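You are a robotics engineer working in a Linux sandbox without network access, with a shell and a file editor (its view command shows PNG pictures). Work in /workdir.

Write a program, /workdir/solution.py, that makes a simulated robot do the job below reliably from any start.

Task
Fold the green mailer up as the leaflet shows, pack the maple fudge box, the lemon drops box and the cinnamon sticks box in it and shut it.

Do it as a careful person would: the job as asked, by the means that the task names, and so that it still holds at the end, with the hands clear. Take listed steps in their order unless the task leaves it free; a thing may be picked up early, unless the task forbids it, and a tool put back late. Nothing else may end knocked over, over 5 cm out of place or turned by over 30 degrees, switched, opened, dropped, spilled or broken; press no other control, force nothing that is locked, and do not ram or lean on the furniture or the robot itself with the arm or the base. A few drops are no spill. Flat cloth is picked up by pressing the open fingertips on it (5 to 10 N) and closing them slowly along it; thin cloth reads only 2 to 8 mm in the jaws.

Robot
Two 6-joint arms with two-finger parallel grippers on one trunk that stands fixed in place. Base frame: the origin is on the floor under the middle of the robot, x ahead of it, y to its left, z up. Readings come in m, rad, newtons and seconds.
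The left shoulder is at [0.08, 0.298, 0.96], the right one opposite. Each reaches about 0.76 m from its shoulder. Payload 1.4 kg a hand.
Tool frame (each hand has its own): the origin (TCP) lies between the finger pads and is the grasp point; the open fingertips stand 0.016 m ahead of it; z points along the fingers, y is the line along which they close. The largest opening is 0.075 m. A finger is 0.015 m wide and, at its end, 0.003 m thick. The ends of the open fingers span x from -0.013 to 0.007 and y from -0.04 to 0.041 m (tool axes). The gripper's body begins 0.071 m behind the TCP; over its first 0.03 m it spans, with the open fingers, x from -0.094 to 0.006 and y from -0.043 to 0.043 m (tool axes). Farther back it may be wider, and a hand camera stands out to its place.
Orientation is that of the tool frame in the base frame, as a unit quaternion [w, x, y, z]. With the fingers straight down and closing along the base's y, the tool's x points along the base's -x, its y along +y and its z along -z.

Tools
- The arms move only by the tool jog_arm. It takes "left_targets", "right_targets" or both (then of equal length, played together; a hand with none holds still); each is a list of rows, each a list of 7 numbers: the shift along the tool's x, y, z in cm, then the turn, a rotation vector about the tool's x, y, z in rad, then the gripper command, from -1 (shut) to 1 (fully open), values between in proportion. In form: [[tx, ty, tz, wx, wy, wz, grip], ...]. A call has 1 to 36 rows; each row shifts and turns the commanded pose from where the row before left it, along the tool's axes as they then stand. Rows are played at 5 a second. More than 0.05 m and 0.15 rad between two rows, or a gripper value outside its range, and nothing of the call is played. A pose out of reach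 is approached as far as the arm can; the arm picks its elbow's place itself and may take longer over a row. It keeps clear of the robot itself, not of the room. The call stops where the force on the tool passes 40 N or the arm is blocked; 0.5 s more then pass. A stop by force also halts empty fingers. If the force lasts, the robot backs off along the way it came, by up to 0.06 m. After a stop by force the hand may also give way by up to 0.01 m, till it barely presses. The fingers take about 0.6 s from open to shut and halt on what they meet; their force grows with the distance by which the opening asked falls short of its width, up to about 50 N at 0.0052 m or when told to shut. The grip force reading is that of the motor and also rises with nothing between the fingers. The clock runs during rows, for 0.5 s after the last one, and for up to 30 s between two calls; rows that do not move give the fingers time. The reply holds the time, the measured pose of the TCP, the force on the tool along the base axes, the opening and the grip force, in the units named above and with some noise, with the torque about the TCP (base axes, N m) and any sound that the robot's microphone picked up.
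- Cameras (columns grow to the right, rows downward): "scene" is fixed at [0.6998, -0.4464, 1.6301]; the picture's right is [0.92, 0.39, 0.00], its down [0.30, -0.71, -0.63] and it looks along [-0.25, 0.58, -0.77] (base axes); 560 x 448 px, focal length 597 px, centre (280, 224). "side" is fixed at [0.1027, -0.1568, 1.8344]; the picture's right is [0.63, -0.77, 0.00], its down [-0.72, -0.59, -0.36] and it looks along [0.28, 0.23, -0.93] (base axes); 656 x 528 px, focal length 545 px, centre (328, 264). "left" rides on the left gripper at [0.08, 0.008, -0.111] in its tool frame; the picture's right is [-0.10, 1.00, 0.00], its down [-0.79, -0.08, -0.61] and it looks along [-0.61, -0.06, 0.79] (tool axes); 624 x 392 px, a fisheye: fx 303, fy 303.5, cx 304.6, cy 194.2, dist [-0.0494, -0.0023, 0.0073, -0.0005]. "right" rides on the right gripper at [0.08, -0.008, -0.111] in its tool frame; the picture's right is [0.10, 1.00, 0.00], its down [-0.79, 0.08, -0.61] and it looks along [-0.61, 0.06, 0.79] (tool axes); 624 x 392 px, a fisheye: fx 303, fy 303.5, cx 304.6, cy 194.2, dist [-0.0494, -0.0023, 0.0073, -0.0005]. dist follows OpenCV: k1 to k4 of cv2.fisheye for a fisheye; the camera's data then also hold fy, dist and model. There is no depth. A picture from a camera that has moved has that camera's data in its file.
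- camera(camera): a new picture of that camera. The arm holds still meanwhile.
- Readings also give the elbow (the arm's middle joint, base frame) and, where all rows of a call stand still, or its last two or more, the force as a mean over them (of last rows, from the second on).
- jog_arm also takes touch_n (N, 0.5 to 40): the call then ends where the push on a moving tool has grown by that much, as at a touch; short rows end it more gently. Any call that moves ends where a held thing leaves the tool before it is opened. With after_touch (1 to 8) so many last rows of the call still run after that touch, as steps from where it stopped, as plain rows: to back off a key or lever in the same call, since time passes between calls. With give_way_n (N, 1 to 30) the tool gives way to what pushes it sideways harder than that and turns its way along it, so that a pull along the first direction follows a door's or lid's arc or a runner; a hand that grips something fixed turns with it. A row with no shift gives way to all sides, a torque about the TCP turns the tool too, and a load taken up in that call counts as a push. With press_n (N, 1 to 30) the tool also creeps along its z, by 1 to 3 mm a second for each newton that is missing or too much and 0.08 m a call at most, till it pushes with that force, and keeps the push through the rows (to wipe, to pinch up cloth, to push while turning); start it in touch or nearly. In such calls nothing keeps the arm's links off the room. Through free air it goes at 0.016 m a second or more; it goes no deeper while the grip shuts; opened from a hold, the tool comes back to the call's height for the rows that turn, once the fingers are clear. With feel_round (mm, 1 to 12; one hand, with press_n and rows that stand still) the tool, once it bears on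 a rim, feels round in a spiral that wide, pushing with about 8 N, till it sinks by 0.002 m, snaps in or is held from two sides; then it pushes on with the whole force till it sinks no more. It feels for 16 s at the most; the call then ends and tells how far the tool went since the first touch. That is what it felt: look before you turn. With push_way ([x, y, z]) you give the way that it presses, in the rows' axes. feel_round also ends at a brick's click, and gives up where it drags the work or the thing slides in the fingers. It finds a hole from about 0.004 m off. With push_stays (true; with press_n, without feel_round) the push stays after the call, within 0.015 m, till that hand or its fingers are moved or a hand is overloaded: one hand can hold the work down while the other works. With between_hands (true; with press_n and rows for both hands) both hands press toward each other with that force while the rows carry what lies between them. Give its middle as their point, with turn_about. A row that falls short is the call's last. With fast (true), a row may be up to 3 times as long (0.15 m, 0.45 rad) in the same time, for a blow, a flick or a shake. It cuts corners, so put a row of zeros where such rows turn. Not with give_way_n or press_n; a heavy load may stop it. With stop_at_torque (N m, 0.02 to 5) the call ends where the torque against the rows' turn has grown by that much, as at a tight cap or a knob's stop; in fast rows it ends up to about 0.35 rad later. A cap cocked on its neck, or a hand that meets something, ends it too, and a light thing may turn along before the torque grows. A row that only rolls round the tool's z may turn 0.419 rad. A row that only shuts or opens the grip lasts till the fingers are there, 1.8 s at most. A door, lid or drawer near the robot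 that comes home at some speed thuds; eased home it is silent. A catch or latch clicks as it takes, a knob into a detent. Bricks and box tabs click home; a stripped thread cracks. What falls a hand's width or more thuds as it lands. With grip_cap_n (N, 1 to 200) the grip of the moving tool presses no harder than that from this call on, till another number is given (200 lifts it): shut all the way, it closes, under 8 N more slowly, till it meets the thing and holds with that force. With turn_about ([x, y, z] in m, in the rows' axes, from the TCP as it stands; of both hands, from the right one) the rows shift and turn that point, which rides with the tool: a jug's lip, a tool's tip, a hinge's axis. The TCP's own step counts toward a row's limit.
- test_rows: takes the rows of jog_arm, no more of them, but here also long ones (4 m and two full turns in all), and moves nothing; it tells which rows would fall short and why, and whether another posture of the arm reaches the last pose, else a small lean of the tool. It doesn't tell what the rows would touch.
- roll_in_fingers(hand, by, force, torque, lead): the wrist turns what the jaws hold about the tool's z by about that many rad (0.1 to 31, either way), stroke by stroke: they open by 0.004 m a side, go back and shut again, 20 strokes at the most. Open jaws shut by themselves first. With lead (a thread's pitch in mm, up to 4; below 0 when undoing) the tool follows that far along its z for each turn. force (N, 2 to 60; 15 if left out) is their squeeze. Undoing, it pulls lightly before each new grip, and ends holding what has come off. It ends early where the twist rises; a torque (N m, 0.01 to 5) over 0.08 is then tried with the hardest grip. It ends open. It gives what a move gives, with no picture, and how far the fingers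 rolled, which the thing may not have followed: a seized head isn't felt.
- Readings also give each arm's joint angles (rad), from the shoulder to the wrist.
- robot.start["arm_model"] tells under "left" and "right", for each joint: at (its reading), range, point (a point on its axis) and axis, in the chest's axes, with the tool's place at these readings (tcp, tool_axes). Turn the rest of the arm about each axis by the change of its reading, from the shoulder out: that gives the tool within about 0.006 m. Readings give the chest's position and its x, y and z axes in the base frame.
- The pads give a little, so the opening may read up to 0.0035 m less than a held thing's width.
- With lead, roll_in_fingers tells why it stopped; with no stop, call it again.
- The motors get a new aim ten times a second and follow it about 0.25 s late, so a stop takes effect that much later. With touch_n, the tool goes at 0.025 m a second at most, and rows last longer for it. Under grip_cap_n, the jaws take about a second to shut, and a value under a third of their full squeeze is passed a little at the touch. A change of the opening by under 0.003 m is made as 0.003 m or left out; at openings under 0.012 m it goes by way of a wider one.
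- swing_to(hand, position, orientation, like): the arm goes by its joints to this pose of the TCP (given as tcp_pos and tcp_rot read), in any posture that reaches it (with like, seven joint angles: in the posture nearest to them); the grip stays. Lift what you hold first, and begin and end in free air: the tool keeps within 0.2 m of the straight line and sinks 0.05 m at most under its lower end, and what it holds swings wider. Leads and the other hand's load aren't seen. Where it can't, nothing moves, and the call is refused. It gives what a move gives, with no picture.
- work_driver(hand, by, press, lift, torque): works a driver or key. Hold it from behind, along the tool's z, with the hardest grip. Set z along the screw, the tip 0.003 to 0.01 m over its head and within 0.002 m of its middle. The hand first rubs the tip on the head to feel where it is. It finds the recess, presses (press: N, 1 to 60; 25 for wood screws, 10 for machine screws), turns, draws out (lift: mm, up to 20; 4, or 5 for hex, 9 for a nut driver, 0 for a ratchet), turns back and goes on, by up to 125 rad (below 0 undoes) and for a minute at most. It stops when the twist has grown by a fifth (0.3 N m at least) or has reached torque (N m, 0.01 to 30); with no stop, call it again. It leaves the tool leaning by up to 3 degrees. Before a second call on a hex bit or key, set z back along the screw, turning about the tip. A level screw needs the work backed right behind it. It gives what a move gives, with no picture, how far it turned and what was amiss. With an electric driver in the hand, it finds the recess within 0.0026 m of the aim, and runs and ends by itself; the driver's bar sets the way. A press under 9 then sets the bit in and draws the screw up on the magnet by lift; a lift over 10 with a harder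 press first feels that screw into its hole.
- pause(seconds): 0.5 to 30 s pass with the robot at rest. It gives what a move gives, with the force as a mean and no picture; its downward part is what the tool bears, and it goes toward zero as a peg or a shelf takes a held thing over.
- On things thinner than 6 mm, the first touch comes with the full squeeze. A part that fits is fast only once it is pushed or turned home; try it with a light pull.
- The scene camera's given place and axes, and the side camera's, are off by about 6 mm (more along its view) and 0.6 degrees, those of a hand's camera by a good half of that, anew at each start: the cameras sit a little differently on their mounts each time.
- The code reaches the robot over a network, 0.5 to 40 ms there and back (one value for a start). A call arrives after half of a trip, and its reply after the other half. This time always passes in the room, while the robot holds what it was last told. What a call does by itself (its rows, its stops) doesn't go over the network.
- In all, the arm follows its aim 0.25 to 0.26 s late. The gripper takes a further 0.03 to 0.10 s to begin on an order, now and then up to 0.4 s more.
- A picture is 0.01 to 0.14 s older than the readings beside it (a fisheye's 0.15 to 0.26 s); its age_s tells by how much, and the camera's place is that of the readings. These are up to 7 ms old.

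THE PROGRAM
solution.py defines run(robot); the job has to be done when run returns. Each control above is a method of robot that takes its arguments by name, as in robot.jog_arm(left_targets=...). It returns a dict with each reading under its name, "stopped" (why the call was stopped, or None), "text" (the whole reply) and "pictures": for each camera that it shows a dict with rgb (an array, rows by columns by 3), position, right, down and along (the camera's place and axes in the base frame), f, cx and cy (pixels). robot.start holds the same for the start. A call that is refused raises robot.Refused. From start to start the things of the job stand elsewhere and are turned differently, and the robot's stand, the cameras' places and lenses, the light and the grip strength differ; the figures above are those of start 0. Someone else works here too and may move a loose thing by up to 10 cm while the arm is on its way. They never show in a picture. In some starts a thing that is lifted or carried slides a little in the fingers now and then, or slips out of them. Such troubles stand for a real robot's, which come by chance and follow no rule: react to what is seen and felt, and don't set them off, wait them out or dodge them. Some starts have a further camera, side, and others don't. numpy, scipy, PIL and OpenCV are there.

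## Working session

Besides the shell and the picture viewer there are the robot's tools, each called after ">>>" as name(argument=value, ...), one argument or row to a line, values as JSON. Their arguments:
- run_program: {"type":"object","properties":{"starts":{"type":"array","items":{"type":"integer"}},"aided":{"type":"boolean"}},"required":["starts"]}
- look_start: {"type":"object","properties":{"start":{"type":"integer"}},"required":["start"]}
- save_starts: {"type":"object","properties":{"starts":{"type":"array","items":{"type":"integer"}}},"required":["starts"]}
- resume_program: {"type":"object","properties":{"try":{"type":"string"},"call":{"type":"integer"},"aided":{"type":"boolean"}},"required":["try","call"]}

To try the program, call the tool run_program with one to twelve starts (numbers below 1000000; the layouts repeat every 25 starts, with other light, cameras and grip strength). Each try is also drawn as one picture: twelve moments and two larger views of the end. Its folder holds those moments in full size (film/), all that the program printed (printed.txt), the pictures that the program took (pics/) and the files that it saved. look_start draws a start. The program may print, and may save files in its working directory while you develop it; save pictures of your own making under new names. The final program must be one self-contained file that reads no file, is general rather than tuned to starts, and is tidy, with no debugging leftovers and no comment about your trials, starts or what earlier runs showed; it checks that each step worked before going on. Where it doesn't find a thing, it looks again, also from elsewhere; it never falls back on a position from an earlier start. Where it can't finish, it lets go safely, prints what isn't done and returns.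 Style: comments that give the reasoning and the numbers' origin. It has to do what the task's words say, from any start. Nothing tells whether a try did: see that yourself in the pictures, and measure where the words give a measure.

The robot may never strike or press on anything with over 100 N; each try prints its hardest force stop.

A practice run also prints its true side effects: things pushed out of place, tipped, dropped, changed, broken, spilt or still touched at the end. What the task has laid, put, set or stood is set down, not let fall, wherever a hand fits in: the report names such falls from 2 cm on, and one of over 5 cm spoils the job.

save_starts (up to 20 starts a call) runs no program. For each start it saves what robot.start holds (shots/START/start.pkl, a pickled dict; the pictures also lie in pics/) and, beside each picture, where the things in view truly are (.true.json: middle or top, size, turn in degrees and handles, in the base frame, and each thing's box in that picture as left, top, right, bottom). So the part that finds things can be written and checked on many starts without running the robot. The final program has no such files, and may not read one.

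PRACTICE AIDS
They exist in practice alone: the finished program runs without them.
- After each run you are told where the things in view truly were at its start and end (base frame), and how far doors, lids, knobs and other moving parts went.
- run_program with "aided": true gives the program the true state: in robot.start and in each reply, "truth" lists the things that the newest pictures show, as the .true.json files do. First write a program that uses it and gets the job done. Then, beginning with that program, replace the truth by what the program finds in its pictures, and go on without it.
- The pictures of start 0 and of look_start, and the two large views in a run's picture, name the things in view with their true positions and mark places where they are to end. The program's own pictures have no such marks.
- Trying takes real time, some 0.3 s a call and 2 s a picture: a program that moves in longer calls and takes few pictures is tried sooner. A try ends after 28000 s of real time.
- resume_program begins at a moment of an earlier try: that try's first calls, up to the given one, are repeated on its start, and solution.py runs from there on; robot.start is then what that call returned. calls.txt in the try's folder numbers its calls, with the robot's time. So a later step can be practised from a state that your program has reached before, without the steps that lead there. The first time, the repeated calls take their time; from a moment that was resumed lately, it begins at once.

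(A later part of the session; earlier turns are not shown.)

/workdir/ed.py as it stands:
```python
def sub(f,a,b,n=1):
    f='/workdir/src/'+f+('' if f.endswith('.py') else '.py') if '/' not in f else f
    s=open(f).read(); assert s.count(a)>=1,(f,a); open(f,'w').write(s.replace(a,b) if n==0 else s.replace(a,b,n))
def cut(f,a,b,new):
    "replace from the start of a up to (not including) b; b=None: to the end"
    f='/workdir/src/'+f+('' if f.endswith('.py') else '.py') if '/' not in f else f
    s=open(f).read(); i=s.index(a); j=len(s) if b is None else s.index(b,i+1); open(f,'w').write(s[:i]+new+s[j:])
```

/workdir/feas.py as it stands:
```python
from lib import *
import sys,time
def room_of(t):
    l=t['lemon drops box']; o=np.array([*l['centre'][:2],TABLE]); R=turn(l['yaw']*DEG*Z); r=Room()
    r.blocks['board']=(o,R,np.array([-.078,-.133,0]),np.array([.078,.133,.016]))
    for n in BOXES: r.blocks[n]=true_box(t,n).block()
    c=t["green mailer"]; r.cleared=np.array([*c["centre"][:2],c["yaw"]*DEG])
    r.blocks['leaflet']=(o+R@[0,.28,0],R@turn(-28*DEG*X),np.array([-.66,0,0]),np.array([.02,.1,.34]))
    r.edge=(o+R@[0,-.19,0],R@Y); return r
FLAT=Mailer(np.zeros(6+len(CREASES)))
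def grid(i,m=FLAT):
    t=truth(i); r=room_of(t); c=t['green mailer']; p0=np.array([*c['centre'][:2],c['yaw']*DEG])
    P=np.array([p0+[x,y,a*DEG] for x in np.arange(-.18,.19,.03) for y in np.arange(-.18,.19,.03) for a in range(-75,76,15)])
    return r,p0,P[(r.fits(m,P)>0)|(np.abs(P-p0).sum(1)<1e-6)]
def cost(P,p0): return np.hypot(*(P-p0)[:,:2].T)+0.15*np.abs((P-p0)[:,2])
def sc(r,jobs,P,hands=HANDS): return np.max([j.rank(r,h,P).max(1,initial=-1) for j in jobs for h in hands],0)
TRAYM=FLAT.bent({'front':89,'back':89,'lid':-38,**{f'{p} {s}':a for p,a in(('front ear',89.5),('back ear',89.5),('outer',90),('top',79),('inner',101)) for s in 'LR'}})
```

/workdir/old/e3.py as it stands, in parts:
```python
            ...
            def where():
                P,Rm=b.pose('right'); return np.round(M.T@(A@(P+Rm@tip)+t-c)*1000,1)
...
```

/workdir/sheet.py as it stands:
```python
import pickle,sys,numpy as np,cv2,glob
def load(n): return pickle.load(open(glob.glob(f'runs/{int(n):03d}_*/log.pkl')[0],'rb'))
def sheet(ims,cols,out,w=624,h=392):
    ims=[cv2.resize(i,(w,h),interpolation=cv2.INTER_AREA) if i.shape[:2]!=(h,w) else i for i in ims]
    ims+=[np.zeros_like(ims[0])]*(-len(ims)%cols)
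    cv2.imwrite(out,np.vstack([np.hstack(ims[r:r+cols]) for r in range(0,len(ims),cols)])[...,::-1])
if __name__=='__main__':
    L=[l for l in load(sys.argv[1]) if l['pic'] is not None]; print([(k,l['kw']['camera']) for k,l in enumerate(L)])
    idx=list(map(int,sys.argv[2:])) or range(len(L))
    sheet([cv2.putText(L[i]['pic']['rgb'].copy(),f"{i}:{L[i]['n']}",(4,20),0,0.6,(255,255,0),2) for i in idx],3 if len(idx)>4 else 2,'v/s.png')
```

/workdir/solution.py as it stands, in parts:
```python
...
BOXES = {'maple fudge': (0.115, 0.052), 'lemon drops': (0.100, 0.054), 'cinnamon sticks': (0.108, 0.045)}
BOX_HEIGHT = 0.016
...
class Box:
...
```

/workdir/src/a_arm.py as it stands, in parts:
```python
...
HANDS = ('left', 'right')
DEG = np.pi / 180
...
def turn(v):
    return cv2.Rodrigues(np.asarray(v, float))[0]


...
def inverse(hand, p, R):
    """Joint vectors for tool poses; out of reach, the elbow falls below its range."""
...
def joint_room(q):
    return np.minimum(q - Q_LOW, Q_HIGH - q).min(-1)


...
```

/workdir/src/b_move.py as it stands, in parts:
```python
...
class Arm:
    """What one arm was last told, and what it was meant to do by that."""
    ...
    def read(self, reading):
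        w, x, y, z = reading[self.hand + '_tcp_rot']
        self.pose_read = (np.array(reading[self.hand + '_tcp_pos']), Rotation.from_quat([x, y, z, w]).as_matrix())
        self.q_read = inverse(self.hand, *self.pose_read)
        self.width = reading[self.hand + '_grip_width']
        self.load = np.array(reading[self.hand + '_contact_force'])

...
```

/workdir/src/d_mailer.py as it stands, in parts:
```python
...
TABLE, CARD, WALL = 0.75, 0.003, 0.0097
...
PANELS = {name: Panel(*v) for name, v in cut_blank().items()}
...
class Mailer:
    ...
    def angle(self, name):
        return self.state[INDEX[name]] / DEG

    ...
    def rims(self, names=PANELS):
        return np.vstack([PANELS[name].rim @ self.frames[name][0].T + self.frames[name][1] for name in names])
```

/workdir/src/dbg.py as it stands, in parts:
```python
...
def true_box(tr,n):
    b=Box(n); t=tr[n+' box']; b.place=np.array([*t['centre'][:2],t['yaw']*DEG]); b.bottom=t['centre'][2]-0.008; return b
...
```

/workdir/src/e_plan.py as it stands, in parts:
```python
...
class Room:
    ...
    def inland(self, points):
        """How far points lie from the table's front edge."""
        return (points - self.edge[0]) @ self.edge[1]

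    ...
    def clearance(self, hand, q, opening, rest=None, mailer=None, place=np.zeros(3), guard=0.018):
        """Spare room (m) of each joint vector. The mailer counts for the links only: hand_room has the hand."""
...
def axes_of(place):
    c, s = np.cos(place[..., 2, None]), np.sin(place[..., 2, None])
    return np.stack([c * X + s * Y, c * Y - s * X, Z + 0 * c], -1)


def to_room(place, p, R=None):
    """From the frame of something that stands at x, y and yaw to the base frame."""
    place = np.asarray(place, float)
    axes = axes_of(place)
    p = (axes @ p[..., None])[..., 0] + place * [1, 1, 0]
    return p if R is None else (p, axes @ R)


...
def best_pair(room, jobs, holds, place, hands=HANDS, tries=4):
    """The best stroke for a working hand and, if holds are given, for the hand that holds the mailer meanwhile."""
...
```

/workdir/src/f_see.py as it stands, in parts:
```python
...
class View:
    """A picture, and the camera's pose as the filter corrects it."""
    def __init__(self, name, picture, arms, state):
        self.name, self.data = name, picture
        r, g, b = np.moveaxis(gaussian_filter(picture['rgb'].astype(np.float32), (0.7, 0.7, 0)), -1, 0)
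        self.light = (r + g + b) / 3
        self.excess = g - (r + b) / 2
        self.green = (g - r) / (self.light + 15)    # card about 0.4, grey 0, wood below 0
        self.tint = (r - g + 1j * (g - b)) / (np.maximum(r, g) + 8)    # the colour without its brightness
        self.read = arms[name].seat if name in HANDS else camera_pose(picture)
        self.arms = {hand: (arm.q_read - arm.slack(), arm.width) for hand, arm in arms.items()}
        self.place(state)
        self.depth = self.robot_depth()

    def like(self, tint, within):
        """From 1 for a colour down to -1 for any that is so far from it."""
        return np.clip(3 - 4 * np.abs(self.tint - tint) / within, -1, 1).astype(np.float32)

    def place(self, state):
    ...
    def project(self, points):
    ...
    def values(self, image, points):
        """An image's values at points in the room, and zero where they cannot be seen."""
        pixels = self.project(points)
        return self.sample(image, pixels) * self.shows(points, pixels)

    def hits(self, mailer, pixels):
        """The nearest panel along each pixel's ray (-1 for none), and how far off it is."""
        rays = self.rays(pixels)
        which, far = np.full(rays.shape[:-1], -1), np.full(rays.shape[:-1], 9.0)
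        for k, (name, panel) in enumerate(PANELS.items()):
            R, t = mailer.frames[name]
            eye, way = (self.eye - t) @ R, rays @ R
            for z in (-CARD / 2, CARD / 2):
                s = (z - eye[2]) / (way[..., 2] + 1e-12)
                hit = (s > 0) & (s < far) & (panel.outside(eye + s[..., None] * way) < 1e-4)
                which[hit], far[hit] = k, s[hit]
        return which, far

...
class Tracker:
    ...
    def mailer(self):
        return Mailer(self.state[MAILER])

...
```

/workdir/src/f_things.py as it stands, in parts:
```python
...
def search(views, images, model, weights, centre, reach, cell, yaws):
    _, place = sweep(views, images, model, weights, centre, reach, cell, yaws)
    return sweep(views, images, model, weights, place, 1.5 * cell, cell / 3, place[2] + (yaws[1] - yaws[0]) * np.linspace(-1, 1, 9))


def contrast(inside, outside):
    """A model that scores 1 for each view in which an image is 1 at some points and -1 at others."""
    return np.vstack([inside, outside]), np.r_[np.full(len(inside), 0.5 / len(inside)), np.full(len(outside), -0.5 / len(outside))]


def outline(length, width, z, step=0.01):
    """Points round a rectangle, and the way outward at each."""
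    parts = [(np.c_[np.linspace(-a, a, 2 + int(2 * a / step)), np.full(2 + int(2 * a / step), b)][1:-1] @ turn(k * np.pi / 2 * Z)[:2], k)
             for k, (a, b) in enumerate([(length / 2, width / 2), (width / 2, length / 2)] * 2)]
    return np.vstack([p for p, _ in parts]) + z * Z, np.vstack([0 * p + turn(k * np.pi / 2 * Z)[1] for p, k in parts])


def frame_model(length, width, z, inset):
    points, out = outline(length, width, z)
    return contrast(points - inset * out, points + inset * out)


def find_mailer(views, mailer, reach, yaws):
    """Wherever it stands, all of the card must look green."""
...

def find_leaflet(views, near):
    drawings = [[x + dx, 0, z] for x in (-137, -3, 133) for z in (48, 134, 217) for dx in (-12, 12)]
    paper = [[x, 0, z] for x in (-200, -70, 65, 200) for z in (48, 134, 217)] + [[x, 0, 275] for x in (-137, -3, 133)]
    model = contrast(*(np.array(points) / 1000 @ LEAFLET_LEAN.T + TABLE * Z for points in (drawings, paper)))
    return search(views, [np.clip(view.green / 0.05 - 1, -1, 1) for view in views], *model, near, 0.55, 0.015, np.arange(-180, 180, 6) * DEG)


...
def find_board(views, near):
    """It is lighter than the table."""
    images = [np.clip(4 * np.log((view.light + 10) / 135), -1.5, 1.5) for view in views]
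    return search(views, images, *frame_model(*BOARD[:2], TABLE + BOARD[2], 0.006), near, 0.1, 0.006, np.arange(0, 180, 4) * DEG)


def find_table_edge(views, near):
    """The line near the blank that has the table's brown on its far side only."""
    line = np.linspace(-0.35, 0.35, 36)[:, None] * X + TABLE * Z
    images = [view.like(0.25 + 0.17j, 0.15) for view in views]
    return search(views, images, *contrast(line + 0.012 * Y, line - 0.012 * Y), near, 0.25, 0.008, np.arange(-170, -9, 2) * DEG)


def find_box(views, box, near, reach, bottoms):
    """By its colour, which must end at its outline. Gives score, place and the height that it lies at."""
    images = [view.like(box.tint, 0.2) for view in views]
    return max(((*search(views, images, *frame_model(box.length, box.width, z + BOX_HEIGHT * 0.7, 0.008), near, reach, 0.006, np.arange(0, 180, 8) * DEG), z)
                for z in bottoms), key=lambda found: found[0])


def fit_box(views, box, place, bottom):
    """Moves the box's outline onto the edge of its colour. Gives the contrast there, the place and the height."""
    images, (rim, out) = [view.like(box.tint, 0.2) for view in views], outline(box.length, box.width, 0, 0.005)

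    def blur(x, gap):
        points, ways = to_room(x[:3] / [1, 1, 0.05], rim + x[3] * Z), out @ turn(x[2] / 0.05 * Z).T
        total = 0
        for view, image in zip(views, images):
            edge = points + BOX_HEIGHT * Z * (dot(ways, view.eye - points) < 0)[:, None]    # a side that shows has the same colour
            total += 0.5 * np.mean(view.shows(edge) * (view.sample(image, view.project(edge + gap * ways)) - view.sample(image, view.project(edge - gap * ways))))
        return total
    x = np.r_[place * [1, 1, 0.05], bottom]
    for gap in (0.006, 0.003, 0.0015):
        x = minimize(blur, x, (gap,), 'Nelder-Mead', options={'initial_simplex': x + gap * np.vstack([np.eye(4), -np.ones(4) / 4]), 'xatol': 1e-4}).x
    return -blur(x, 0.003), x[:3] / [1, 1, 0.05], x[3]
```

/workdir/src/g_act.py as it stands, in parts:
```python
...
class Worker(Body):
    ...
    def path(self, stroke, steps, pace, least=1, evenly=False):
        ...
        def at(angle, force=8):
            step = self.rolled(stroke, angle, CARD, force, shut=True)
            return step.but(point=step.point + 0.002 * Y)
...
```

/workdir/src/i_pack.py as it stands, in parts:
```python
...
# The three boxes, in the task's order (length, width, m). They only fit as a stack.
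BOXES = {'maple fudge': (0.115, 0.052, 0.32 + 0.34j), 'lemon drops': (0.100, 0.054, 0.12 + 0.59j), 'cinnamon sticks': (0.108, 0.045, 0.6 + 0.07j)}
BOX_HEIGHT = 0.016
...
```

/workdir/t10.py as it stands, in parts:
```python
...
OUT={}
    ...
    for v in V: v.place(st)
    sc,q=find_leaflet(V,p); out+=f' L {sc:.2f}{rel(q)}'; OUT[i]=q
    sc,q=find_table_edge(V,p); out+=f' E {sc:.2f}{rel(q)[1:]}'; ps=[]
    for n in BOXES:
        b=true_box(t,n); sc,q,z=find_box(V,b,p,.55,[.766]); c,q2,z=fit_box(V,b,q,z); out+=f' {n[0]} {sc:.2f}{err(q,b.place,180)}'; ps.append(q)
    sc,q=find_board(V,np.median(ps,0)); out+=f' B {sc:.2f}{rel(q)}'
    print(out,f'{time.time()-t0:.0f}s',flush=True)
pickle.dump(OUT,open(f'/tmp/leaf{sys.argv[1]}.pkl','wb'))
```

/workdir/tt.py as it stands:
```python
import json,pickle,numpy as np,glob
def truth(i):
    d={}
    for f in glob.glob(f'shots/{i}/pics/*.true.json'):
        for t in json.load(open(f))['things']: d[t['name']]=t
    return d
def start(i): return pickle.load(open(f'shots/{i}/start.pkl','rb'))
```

```bash
cd /workdir; cat > /tmp/p7.py <<'E'
import sys; sys.path.insert(0,'/workdir')
from ed import *
sub('f_things','def find_leaflet(views, near):','def find_leaflet(views, mailer):')
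sub('f_things','''    return search(views, [np.clip(view.green / 0.05 - 1, -1, 1) for view in views], *model, near,''','''    images = [np.where(view.green > 0.08, 1 - view.covered(mailer), -1.0 * (np.abs(view.tint) < 0.13)) for view in views]
    return search(views, images, *model, mailer.place,''')
sub('f_see','    def hits(self','''    def covered(self, mailer):
        """A mask of the mailer, a little too large."""
        mask = np.zeros(self.light.shape, np.uint8)
        for name in PANELS:
            cv2.fillConvexPoly(mask, cv2.convexHull(self.project(mailer.rims([name])).clip(-999, 1999).astype(np.int32)), 1)
        return cv2.dilate(mask, np.ones((9, 9), np.uint8))

    def hits(self''')
sub('f_things','view.like(box.tint, 0.2)','view.like(box.tint, 0.5 * abs(box.tint) - 0.07)',0)
s=open('/workdir/t10.py').read()
s=s.replace('find_leaflet(V,p)','find_leaflet(V,tr.mailer)')
a=s.index("    for n in BOXES:"); b=s.index("    print(out")
s=s[:a]+'''    sc,q,z=max((find_box(V,Box(n),p,.55,[.766]) for n in list(BOXES)[1:]),key=lambda f:f[0])
    sc,B=find_board(V,q); out+=f' B {sc:.2f}{rel(B)}'
    for n in BOXES:
        b=true_box(t,n); sc,q,z=find_box(V,b,B,.12,[.766]); c,q2,z=fit_box(V,b,q,z); out+=f' {n[0]} {sc:.2f}{err(q,b.place,180)}'
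'''+s[b:]
open('/workdir/t10.py','w').write(s)
sub('f_things','near, 0.1, 0.006, np.arange(0, 180, 4)','near, 0.13, 0.006, np.arange(0, 180, 4)')
E
python /tmp/p7.py; export OMP_NUM_THREADS=1 OPENBLAS_NUM_THREADS=1; (python t10.py 0 13 >/tmp/a.txt 2>&1 &) ; python t10.py 13 25 > /tmp/b.txt 2>&1; sleep 5; cat /tmp/a.txt /tmp/b.txt | sed 's/ M .* L / L /'
```

```text
0 L 1.06[-301 309 -4] E 0.83[-218 -10] B 1.31[1 -6 0] m 0.58[-14 1 1] l 1.02[-10 -3 -1] c 1.00[-6 1 -3] 1s
1 L 1.25[-368 298 -2] E 1.52[-198 -2] B 1.28[1 -3 -1] m 0.96[-2 -5 -1] l 1.03[-2 3 -1] c 1.00[-4 0 -3] 1s
2 L 0.60[-353 291 -6] E 0.84[-198 -1] B 0.86[-1 -2 0] m 0.51[-12 -10 1] l 0.37[-30 -35 5] c 0.50[-30 -21 1] 1s
3 L 0.50[-349 352 9] E 1.61[-200 0] B 1.49[-3 -4 0] m 0.71[23 30 -1] l 1.15[-9 1 3] c 1.00[-5 3 -3] 1s
4 L 1.00[-288 311 1] E 2.44[-191 -2] B 1.53[4 5 -1] m 1.79[5 10 0] l 2.43[5 8 0] c 1.99[3 -4 2] 1s
5 L 1.14[-320 309 -2] E 1.25[-193 -2] B 1.53[4 -4 0] m 0.88[1 -10 1] l 1.04[-4 -4 -1] c 1.06[2 -6 3] 1s
6 L 1.04[-328 309 2] E 1.92[-197 -2] B 1.45[-2 -5 0] m 0.79[-19 7 -3] l 0.79[-9 0 3] c 1.00[-8 2 1] 1s
7 L 1.24[-377 307 -2] E 0.72[-184 -18] B 1.06[-2 -1 1] m 0.73[-4 2 1] l 1.00[-4 0 -1] c 1.00[-5 4 1] 1s
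8 L 0.96[-213 312 -2] E 1.17[-202 0] B 1.65[1 -3 -1] m 0.91[-13 6 -5] l 0.97[-3 -3 1] c 1.00[-4 1 -3] 1s
9 L 1.00[-373 306 -6] E 0.82[-180 1] B 1.37[-3 5 0] m 0.67[131 85 -90] l 1.61[13 7 2] c 1.84[9 9 0] 1s
10 L 0.94[-276 324 -2] E 1.06[-195 -1] B 1.88[2 1 0] m 1.09[-7 5 -3] l 1.28[-3 1 -3] c 1.00[1 -1 -3] 1s
11 L 0.44[-429 299 1] E 1.57[-194 -1] B 1.24[-2 -58 -1] m 1.16[12 0 2] l 1.08[8 6 2] c 0.38[-18 50 62] 1s
12 L 1.27[-380 309 3] E 1.52[-201 0] B 1.25[-3 1 1] m 0.88[-1 2 7] l 0.80[-7 -1 1] c 1.00[-2 7 1] 1s
13 L 1.24[-328 314 -2] E 0.89[-193 -2] B 0.71[5 -4 0] m 0.86[-13 7 -1] l 0.89[-9 5 1] c 0.65[-4 -1 -3] 1s
14 L 0.99[-321 315 -2] E 1.52[-189 -1] B 1.34[11 4 0] m 0.62[43 23 -1] l 1.07[9 -1 -3] c 0.99[11 -2 1] 1s
15 L 1.29[-335 312 -4] E 1.22[-197 -1] B 1.32[-1 -3 0] m 0.60[-13 12 1] l 1.12[-5 3 3] c 0.95[-3 3 1] 1s
16 L 1.18[-344 343 -2] E 1.09[-196 -2] B 1.15[1 0 0] m 0.77[-4 -1 3] l 1.05[-6 3 3] c 1.00[-4 5 -1] 1s
17 L 1.05[-303 307 0] E 1.42[-198 0] B 1.44[-3 -1 0] m 0.45[-35 31 -5] l 0.69[-5 -2 -1] c 1.02[-4 8 3] 1s
18 L 1.26[-278 314 -8] E 1.47[-190 -2] B 1.08[4 3 0] m 0.54[3 -16 1] l 1.31[1 2 3] c 1.05[-1 4 3] 1s
19 L 0.64[-286 293 2] E 1.35[-191 -1] B 1.76[1 10 1] m 1.10[-4 8 1] l 1.98[2 6 3] c 1.30[1 6 1] 1s
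20 L 0.62[-384 316 4] E 1.51[-205 0] B 1.43[2 -8 0] m 0.58[-15 5 -3] l 1.10[-8 -5 3] c 1.00[-8 -3 1] 1s
21 L 1.20[-424 284 4] E 1.22[-201 0] B 1.24[-6 -4 0] m 0.90[23 30 -1] l 1.08[-3 8 1] c 1.00[-7 6 -1] 2s
22 L 0.55[-339 302 -2] E 1.57[-197 -1] B 1.18[5 -4 0] m 0.68[31 24 -1] l 1.15[-1 -4 1] c 1.00[1 -2 -3] 1s
23 L 1.11[-293 299 2] E 1.13[-197 -2] B 0.77[9 -3 0] m 0.55[0 16 37] l 1.00[2 -6 -1] c 0.98[2 -2 -1] 1s
24 L 1.33[-285 320 2] E 1.04[-198 0] B 1.36[1 0 -1] m 1.82[1 -1 1] l 1.63[-3 1 -1] c 1.07[-3 1 3] 1s
```

```bash
cd /workdir; cat > /tmp/p8.py <<'E'
import sys; sys.path.insert(0,'/workdir')
from ed import *
sub('f_things','view.like(box.tint, 0.5 * abs(box.tint) - 0.07)','box_image(view, box)',0)
sub('f_things','def find_box(','''def box_image(view, box):
    """The boxes' colours are fuller than any wood's (0.65 against 0.4), and their hues tell them apart."""
    full = (view.tint.real + view.tint.imag - 0.52) / 0.12
    return np.minimum(full, 5 - np.abs(np.angle(view.tint) / DEG - box.hue) / 4).clip(-1, 1)


def find_box(''')
sub('i_pack',"0.32 + 0.34j), 'lemon drops': (0.100, 0.054, 0.12 + 0.59j), 'cinnamon sticks': (0.108, 0.045, 0.6 + 0.07j)}","47), 'lemon drops': (0.100, 0.054, 80), 'cinnamon sticks': (0.108, 0.045, 7)}")
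sub('i_pack','self.tint','self.hue')
E
python /tmp/p8.py; export OMP_NUM_THREADS=1 OPENBLAS_NUM_THREADS=1; (python t10.py 0 13 >/tmp/a.txt 2>&1 &) ; python t10.py 13 25 > /tmp/b.txt 2>&1; sleep 5; cat /tmp/a.txt /tmp/b.txt | sed 's/ M .* m / m /' | paste - -
```

```text
0 m 0.55[-14 1 1] l 0.97[-6 -1 3] c 1.00[-6 1 -1] 1s	1 m 0.92[-6 -1 1] l 0.99[-6 1 -3] c 1.00[-2 0 -1] 1s
2 m 0.51[-12 -10 1] l 0.48[-28 -35 5] c 0.49[-30 -21 -1] 1s	3 m 0.83[25 30 -1] l 1.07[-5 1 1] c 1.00[-5 3 1] 1s
4 m 1.80[5 10 0] l 2.03[5 8 0] c 1.60[3 -12 2] 1s	5 m 0.85[-7 -4 1] l 0.97[-4 -2 3] c 0.98[6 -6 3] 1s
6 m 0.80[-15 5 -3] l 0.67[-69 -56 -3] c 1.00[-8 2 1] 1s	7 m 0.70[-4 2 1] l 0.79[-2 2 3] c 0.86[-5 4 -1] 1s
8 m 1.13[-11 6 -1] l 0.84[-1 -1 -1] c 1.00[-4 1 -1] 1s	9 m 0.73[51 5 0] l 1.09[1 9 0] c 1.82[9 9 2] 1s
10 m 1.05[-3 5 1] l 1.18[-3 1 -3] c 1.00[1 1 -3] 1s	11 m 1.16[46 4 0] l 1.02[8 16 2] c 0.52[-18 18 -22] 1s
12 m 0.74[-3 2 5] l 0.67[-7 -3 1] c 0.80[-2 7 1] 1s	13 m 0.89[-9 5 -1] l 0.89[-11 7 -1] c 0.56[-6 -19 1] 1s
14 m 0.54[-1 7 1] l 0.96[9 1 -3] c 0.95[11 0 3] 1s	15 m 0.74[25 32 -1] l 0.98[-5 3 3] c 0.74[-5 3 -3] 1s
16 m 0.69[-4 -1 3] l 0.85[-2 1 3] c 0.96[-4 5 1] 1s	17 m 0.77[29 29 -3] l 0.66[-7 -2 1] c 1.02[-4 8 3] 1s
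18 m 0.76[35 28 -1] l 0.88[-3 4 5] c 0.96[1 2 1] 1s	19 m 1.13[4 10 5] l 1.40[-2 2 -3] c 1.10[7 2 3] 1s
20 m 0.73[27 23 -1] l 1.02[-6 -5 3] c 1.00[-6 -1 -3] 1s	21 m 0.91[23 32 -1] l 1.07[-3 8 1] c 1.00[-7 6 1] 1s
22 m 0.74[35 22 -1] l 1.08[1 -4 3] c 1.00[1 0 1] 1s	23 m 0.56[-6 2 1] l 0.92[2 -4 -1] c 0.82[2 -4 -1] 1s
24 m 1.70[1 -1 1] l 1.55[-1 -1 -1] c 1.03[-1 1 5] 1s	
```

```bash
cd /workdir; cat > t11.py <<'E'
from lib import *
rows=[]
for i in (3,21,22,6):
    s=start(i); t=truth(i); arms={h:Arm(h,s) for h in HANDS}; tr=Tracker(arms); l=t['lemon drops box']; o=np.array([*l['centre'][:2],l['yaw']*DEG])
    v=View('scene',s['pictures']['scene'],arms,tr.state); a,b=np.meshgrid(np.arange(-.16,.16,.001),np.arange(-.1,.1,.001)); P=to_room(o,np.stack([b,a,.78+0*a],-1)); px=v.project(P).astype(np.float32)
    ims=[v.data['rgb']]+[np.dstack([x]*3).clip(0,255).astype(np.uint8) for x in (127+127*box_image(v,Box('maple fudge')),300*(v.tint.real+v.tint.imag),np.angle(v.tint)/DEG*2.5)]
    rows.append(np.hstack([cv2.remap(im,px[...,0],px[...,1],cv2.INTER_LINEAR) for im in ims]))
cv2.imwrite('v/s.png',np.vstack(rows)[...,::-1])
E
python t11.py
```

```text
(no output)
```

View /workdir/v/s.png

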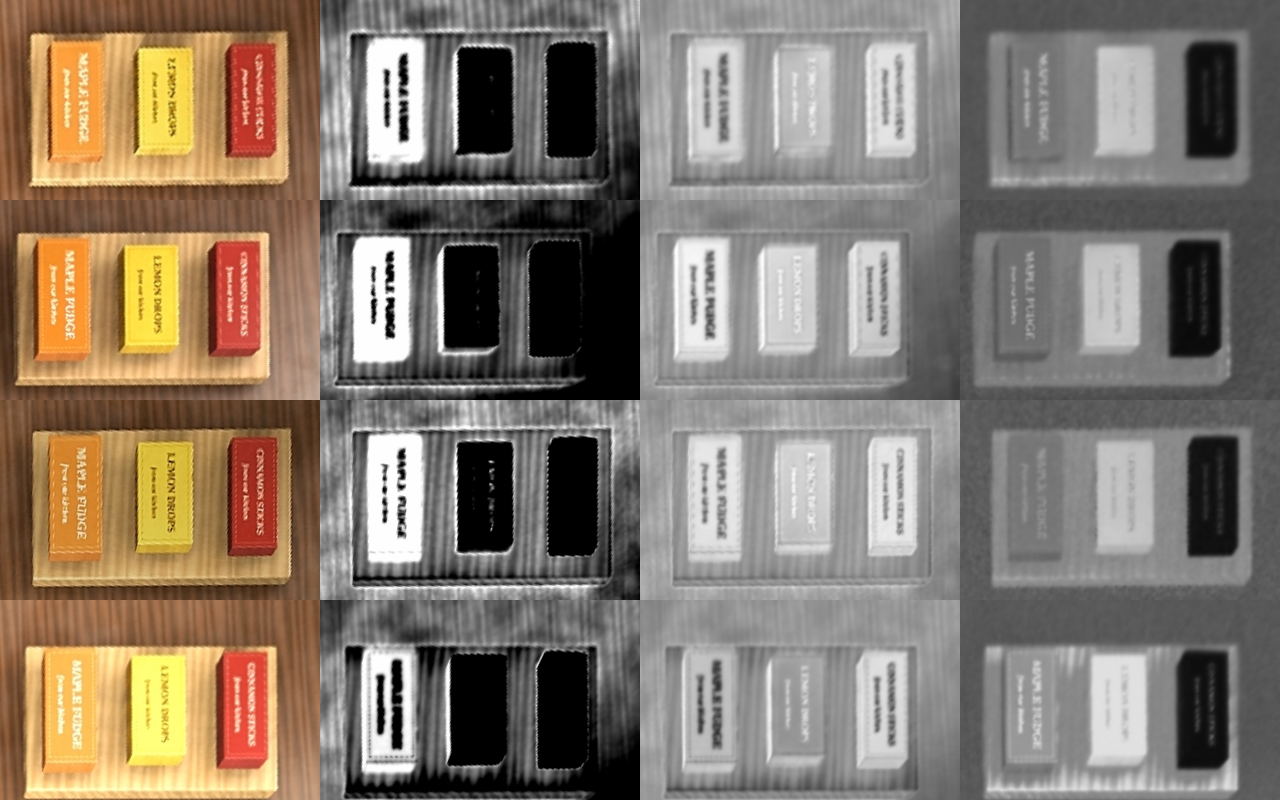

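```bash
cd /workdir; cat > /tmp/p9.py <<'E'
import sys; sys.path.insert(0,'/workdir')
from ed import *
sub('f_things','- 0.52) / 0.12','- 0.54) / 0.13')
cut('f_things','def find_box(','def fit_box','''def find_box(views, box, near, reach, bottoms):
    """By its colour, which must end at its outline. Gives score, place and the height that it lies at."""
    images = [cv2.morphologyEx(box_image(view, box), cv2.MORPH_CLOSE, np.ones((5, 5))) for view in views]    # closes the lettering
    inside = np.array(list(itertools.product(np.linspace(-0.9, 0.9, 11), np.linspace(-0.8, 0.8, 5), [0]))) * box.half
    model, weights = contrast(inside, outline(box.length + 0.018, box.width + 0.018, 0)[0])
    return max(((*search(views, images, model + (z + 0.7 * BOX_HEIGHT) * Z, weights, near, reach, 0.006, np.arange(0, 180, 8) * DEG), z)
                for z in bottoms), key=lambda found: found[0])


''')
sub('f_things','''def frame_model(length, width, z, inset):
    points, out = outline(length, width, z)
    return contrast(points - inset * out, points + inset * out)


''','')
sub('f_things','''    return search(views, images, *frame_model(*BOARD[:2], TABLE + BOARD[2], 0.006), near,''','''    rim, out = outline(*BOARD[:2], TABLE + BOARD[2])
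    return search(views, images, *contrast(rim - 0.006 * out, rim + 0.008 * out), near,''')
E
python /tmp/p9.py; export OMP_NUM_THREADS=1 OPENBLAS_NUM_THREADS=1; (python t10.py 0 13 s >/tmp/a.txt 2>&1 &) ; python t10.py 13 25 s > /tmp/b.txt 2>&1; sleep 5; cat /tmp/a.txt /tmp/b.txt | sed 's/ M .* L / L /' | sed 's/ [0-9]\.[0-9][0-9]\[/[/g'
```

```text
0 L[-301 311 -4] E[-203 0] B[2 -5 0] m[-8 -3 3] l[-4 -3 1] c[-4 -3 -1] 2s
1 L[-368 298 -3] E[-196 -1] B[2 -2 0] m[-4 1 1] l[-2 3 -1] c[-4 -4 -1] 2s
2 L[-327 303 2] E[-193 -2] B[5 -5 0] m[-4 -4 1] l[-14 -11 1] c[-2 -5 1] 2s
3 L[-348 311 -4] E[-199 0] B[-3 -4 0] m[-7 0 3] l[-5 1 1] c[-5 1 -3] 2s
4 L[-294 316 2] E[-188 0] B[5 7 0] m[5 1 -2] l[3 3 0] c[1 -1 0] 2s
5 L[-318 297 3] E[-194 -2] B[1 -3 -1] m[-5 -3 1] l[-2 -1 -1] c[0 -7 1] 2s
6 L[-319 304 2] E[-196 -2] B[-1 -4 0] m[-10 1 -1] l[-6 0 -5] c[-7 0 1] 2s
7 L[-376 308 -2] E[-210 -19] B[-3 -2 1] m[-6 -1 1] l[-4 1 3] c[-7 3 1] 2s
8 L[-196 308 3] E[-196 0] B[0 -3 -1] m[-6 1 1] l[-4 0 -3] c[-5 0 1] 2s
9 L[-368 305 -6] E[166 80] B[-3 8 0] m[8 9 -4] l[6 9 0] c[8 7 0] 2s
10 L[-277 324 -2] E[-194 0] B[2 2 0] m[-1 0 -1] l[1 0 -1] c[3 0 1] 2s
11 L[-418 307 0] E[-190 -2] B[1 2 -1] m[2 1 2] l[4 3 0] c[0 5 0] 2s
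12 L[-379 318 3] E[-199 0] B[-4 0 1] m[-5 0 1] l[-3 -3 1] c[-4 -1 1] 2s
13 L[-324 312 -2] E[-193 -2] B[1 1 -1] m[-4 2 1] l[-4 2 3] c[-5 0 -1] 1s
14 L[-317 305 -2] E[-191 -1] B[6 3 0] m[6 -3 3] l[6 1 3] c[6 0 1] 2s
15 L[-317 296 -4] E[-197 0] B[-2 0 0] m[-7 2 1] l[-3 1 -1] c[-5 1 -1] 2s
16 L[-328 324 -2] E[-196 -1] B[-3 1 0] m[-1 1 5] l[-1 3 1] c[-1 3 1] 2s
17 L[-303 308 0] E[-197 0] B[-5 -2 0] m[-8 3 1] l[-4 -2 -1] c[-5 2 1] 2s
18 L[-272 299 -6] E[-195 -1] B[2 4 0] m[-6 4 1] l[-2 4 1] c[-2 2 1] 2s
19 L[-283 303 -2] E[-185 1] B[2 8 1] m[3 5 3] l[3 5 1] c[2 7 1] 2s
20 L[-380 314 -2] E[-203 0] B[1 -7 0] m[-8 -4 3] l[-5 -4 3] c[-5 -2 -1] 2s
21 L[-429 293 4] E[-202 0] B[-5 -4 0] m[-8 9 1] l[-6 3 1] c[-4 3 1] 2s
22 L[-336 306 0] E[-196 -1] B[3 -2 0] m[-3 -3 3] l[1 -1 3] c[1 -3 -3] 2s
23 L[-299 310 4] E[-196 -1] B[5 -1 0] m[-3 2 1] l[3 -2 -1] c[1 -4 -1] 2s
24 L[-272 316 2] E[-185 0] B[-1 1 0] m[-2 3 1] l[0 -1 -3] c[0 -1 3] 2s
```

```bash
cd /workdir; cat > /tmp/p10.py <<'E'
import sys; sys.path.insert(0,'/workdir')
from ed import *
cut('f_things','def find_table_edge','def box_image','''def find_table_edge(views, mailer, yaw):
    """A point of the table's front edge, and the way onto the table. Where no edge shows, the table may end right at the blank."""
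    along, way, _ = turn(yaw * Z).T
    feet = mailer.origin + ((mailer.rims() - mailer.origin) @ way).min() * way - np.arange(0, 0.12, 0.003)[:, None] * way
    lines = feet[:, None] + np.linspace(-0.3, 0.4, 50)[:, None] * along
    scores = sum(np.mean(view.values(image, lines + 0.008 * way) - view.values(image, lines - 0.008 * way), 1) / 2
                 for view in views for image in [view.like(0.25 + 0.17j, 0.15)])
    return feet[scores.argmax() if scores.max() > 0.25 else 0], way


''')
sub('f_things','''def find_leaflet(''','''def leaflet_block(place):
    return np.r_[place[:2], TABLE], axes_of(place) @ LEAFLET_LEAN, np.array([-0.222, -0.008, 0]), np.array([0.222, 0.12, 0.31])


def find_leaflet(''')
s=open('/workdir/t10.py').read()
s=s.replace("    sc,q=find_table_edge(V,p); out+=f' E {sc:.2f}{rel(q)[1:]}'; ps=[]\n","").replace("    print(out","    yaw=B[2]+np.pi*round((OUT[i][2]-B[2])/np.pi); e,way=find_table_edge(V,tr.mailer,yaw); out+=f' E{rel(np.r_[e[:2],yaw])[1:]}'\n    print(out")
open('/workdir/t10.py','w').write(s)
sub('/workdir/feas.py',"    r.blocks['leaflet']=(o+R@[0,.28,0],R@turn(-28*DEG*X),np.array([-.66,0,0]),np.array([.02,.1,.34]))","    r.blocks['leaflet']=leaflet_block(min(LEAF.items(),key=lambda kv:np.abs(np.array(truth(kv[0])['green mailer']['centre'])-c['centre']).sum())[1])")
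sub('/workdir/feas.py',"def room_of","LEAF=pickle.load(open('leaf.pkl','rb'))\ndef room_of")
E
python /tmp/p10.py; export OMP_NUM_THREADS=1 OPENBLAS_NUM_THREADS=1; (python t10.py 0 13 s >/tmp/a.txt 2>&1 &) ; python t10.py 13 25 s > /tmp/b.txt 2>&1; sleep 5; cat /tmp/a.txt /tmp/b.txt | sed 's/ M .* E/ E/' | tr '\n' ' '; python -c "
import pickle; pickle.dump({**pickle.load(open('/tmp/leaf0.pkl','rb')),**pickle.load(open('/tmp/leaf13.pkl','rb'))},open('leaf.pkl','wb'))"
cat > t12.py <<'E'
from feas import *
J=FRONT[0].jobs(FLAT)
for i in range(25):
    r=room_of(truth(i)); P=r.cleared; s,a,_=best_pair(r,J,None,P)
    if s>0.005: continue
    print(i,P,round(s*1000))
    for j in J:
        for h in HANDS:
            Q=np.array([inverse(h,*to_room(P,p,R)) for p,R in j.poses]); C=np.array([r.clearance(h,q,s.opening,None,s.mailer,P,.033 if s.force.any() else .02) for q,s in zip(Q,j.steps)]); k=C.min(0).argmax()
            if C.min(0)[k]>-.02: print('   ',h,(C[:,k]*1000).round(),'jr',joint_room(Q[:,k]).round(2),'inl',round(1000*r.inland(to_room(P,j.steps[1].point))))
E
python t12.py
```

```text
0 E[-200 0] 2s 1 E[-195 0] 1s 2 E[-195 0] 2s 3 E[-194 0] 2s 4 E[-187 0] 2s 5 E[-189 -1] 2s 6 E[-198 0] 2s 7 E[-248 1] 2s 8 E[-193 -1] 2s 9 E[-183 0] 1s 10 E[-189 0] 1s 11 E[-192 -1] 1s 12 E[-201 1] 1s 13 E[-191 -1] 1s 14 E[-189 0] 1s 15 E[-197 0] 2s 16 E[-196 0] 2s 17 E[-194 0] 2s 18 E[-191 0] 1s 19 E[-187 1] 1s 20 E[-200 0] 2s 21 E[-198 0] 1s 22 E[-193 0] 1s 23 E[-193 0] 1s 24 E[-188 0] 1s 2 [0.242 0.212 -0.4363] -1000
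    left [28 -6 15 27 60] jr [0.78 0.87 0.92 0.75 0.6] inl 143
4 [0.417 -0.141 -1.396] -1000
9 [0.317 0.04 -1.431] -1000
    left [0 -11 24 16 -4] jr [0.96 1.04 0.7 0.16 0] inl 127
11 [0.431 -0.176 -1.414] -1000
14 [0.319 0.226 -1.361] -1000
    left [8 -2 31 14 -2] jr [0.76 0.75 0.62 0.15 0.01] inl 123
18 [0.288 0.154 -0.9076] 4
    left [23 7 38 39 22] jr [0.7 0.78 0.67 0.35 0.22] inl 110
23 [0.388 0.165 -1.204] 1
    left [53 43 78 20 3] jr [0.7 0.68 0.76 0.2 0.05] inl 168
    left [85 75 77 7 -12] jr [1.02 1.03 0.67 0.09 -0.07] inl 131
```

```bash
cd /workdir && wc -l src/*.py && cat mk.sh && cat src/a_arm.py
```

```text
   110 src/a_arm.py
   172 src/b_move.py
    52 src/c_shape.py
   116 src/d_mailer.py
   133 src/dbg.py
   318 src/e_plan.py
   325 src/f_see.py
   114 src/f_things.py
   385 src/g_act.py
   197 src/h_jobs.py
    87 src/i_pack.py
    73 src/j_shut.py
   131 src/k_folds.py
  2213 total
# usage: mk.sh exp.py [run ckptname]
cd /workdir; cat src/[a-w]_*.py src/dbg.py $1 > solution.py
if [ -n "$2" ]; then echo "CK='$(base64 -w0 runs/$(printf %03d $2)_*/ck_$3.pkl)'" >> solution.py; fi
python -c "import ast;ast.parse(open('solution.py').read())"
import copy
import itertools
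import time

import cv2
import numpy as np
from scipy.ndimage import gaussian_filter, map_coordinates
from scipy.optimize import minimize
from scipy.spatial.distance import cdist
from scipy.spatial.transform import Rotation, Slerp

X, Y, Z = np.eye(3)
HANDS = ('left', 'right')
DEG = np.pi / 180


class Failed(Exception):
    """A step that could not be done."""


def turn(v):
    return cv2.Rodrigues(np.asarray(v, float))[0]


def turn_of(R):
    return Rotation.from_matrix(R).as_rotvec()


def unit(v):
    v = np.asarray(v, float)
    return v / np.linalg.norm(v, axis=-1, keepdims=True)


def dot(a, b):
    return (a * b).sum(-1)


def other(hand):
    return 'left' if hand == 'right' else 'right'


# ---------------------------------------------------------------- the arms
# Link lengths (m) and joint ranges (rad) are those of robot.start["arm_model"].
# Joints here: azimuth, shoulder, elbow, wrist pitch, wrist lean, roll.
BASE = {'left': np.array([0.06, 0.3, 0.96]), 'right': np.array([0.06, -0.3, 0.96])}
SHOULDER, UPPER, FORE, BEND, WRIST = 0.02, 0.264, 0.2522, 0.24, 0.074
TCP_OFF = np.array([0.044, 0, 0.1663])
Q_LOW = np.array([-2.58, -1.535, 0.30, -1.535, -1.535, -2.059])
Q_HIGH = np.array([2.58, 2.059, 3.054, 1.535, 1.535, 2.059])


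def forward(hand, q):
    """TCP, tool axes, and each joint's place and axis, for any stack of joint vectors."""
    q = np.asarray(q, float)
    az, sh, el, pitch, lean, roll = (q[..., i, None] for i in range(6))
    out = np.cos(az) * X + np.sin(az) * Y
    across = np.cos(az) * Y - np.sin(az) * X

    def link(a):
        return np.sin(a) * out + np.cos(a) * Z
    p0 = BASE[hand] + 0 * out
    p1 = p0 + SHOULDER * out
    p2 = p1 + UPPER * link(sh)
    p3 = p2 + FORE * link(sh + el - BEND)
    d, hinge = link(sh + el + pitch), link(sh + el + pitch - np.pi / 2)
    p4 = p3 + WRIST * d
    z = np.cos(lean) * d + np.sin(lean) * across
    x = np.sin(roll) * np.cross(z, hinge) - np.cos(roll) * hinge
    R = np.stack([x, np.cross(z, x), z], -1)
    return (p4 + R @ TCP_OFF, R, np.stack([p0, p1, p2, p3, p4, p4], -2),
            np.stack([Z + 0 * out, across, across, across, hinge, -z], -2))


def inverse(hand, p, R):
    """Joint vectors for tool poses; out of reach, the elbow falls below its range."""
    x, z = R[..., 0], R[..., 2]
    w = p - R @ TCP_OFF - BASE[hand]
    az = np.arctan2(w[..., 1], w[..., 0])
    out = np.stack([np.cos(az), np.sin(az), 0 * az], -1)
    lean = np.arcsin(np.clip(dot(z, np.cross(Z, out)), -1, 1))
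    total = np.arctan2(dot(z, out), z[..., 2]) % (2 * np.pi)
    hinge = np.sin(total)[..., None] * Z - np.cos(total)[..., None] * out
    roll = np.arctan2(dot(x, np.cross(z, hinge)), -dot(x, hinge))
    r = dot(w, out) - WRIST * np.sin(total) - SHOULDER
    h = w[..., 2] - WRIST * np.cos(total)
    bend = np.arccos(np.clip((r * r + h * h - UPPER ** 2 - FORE ** 2) / (2 * UPPER * FORE), -1, 1))
    sh = np.arctan2(r, h) - np.arctan2(FORE * np.sin(bend), UPPER + FORE * np.cos(bend))
    return np.stack([az, sh, bend + BEND, total - sh - bend - BEND, lean, roll], -1)


def jacobian(hand, q):
    p, _, at, axes = forward(hand, q)
    return np.vstack([np.cross(axes, p - at).T, axes.T])


def wrist_lever(hand, q):
    """The longest lever that an upright force at the fingertips has on a wrist joint."""
    p, R, at, axes = forward(hand, q)
    return np.abs(np.cross(axes, (p + 0.016 * R[..., 2])[..., None, :] - at)[..., 3:, 2]).max(-1)


def joint_room(q):
    return np.minimum(q - Q_LOW, Q_HIGH - q).min(-1)


def tool_axes(along, close):
    """Tool orientation with the fingers along one direction, closing nearest to another."""
    z = unit(along)
    y = unit(close - dot(z, close)[..., None] * z)
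    return np.stack([np.cross(y, z), y, z], -1)
```

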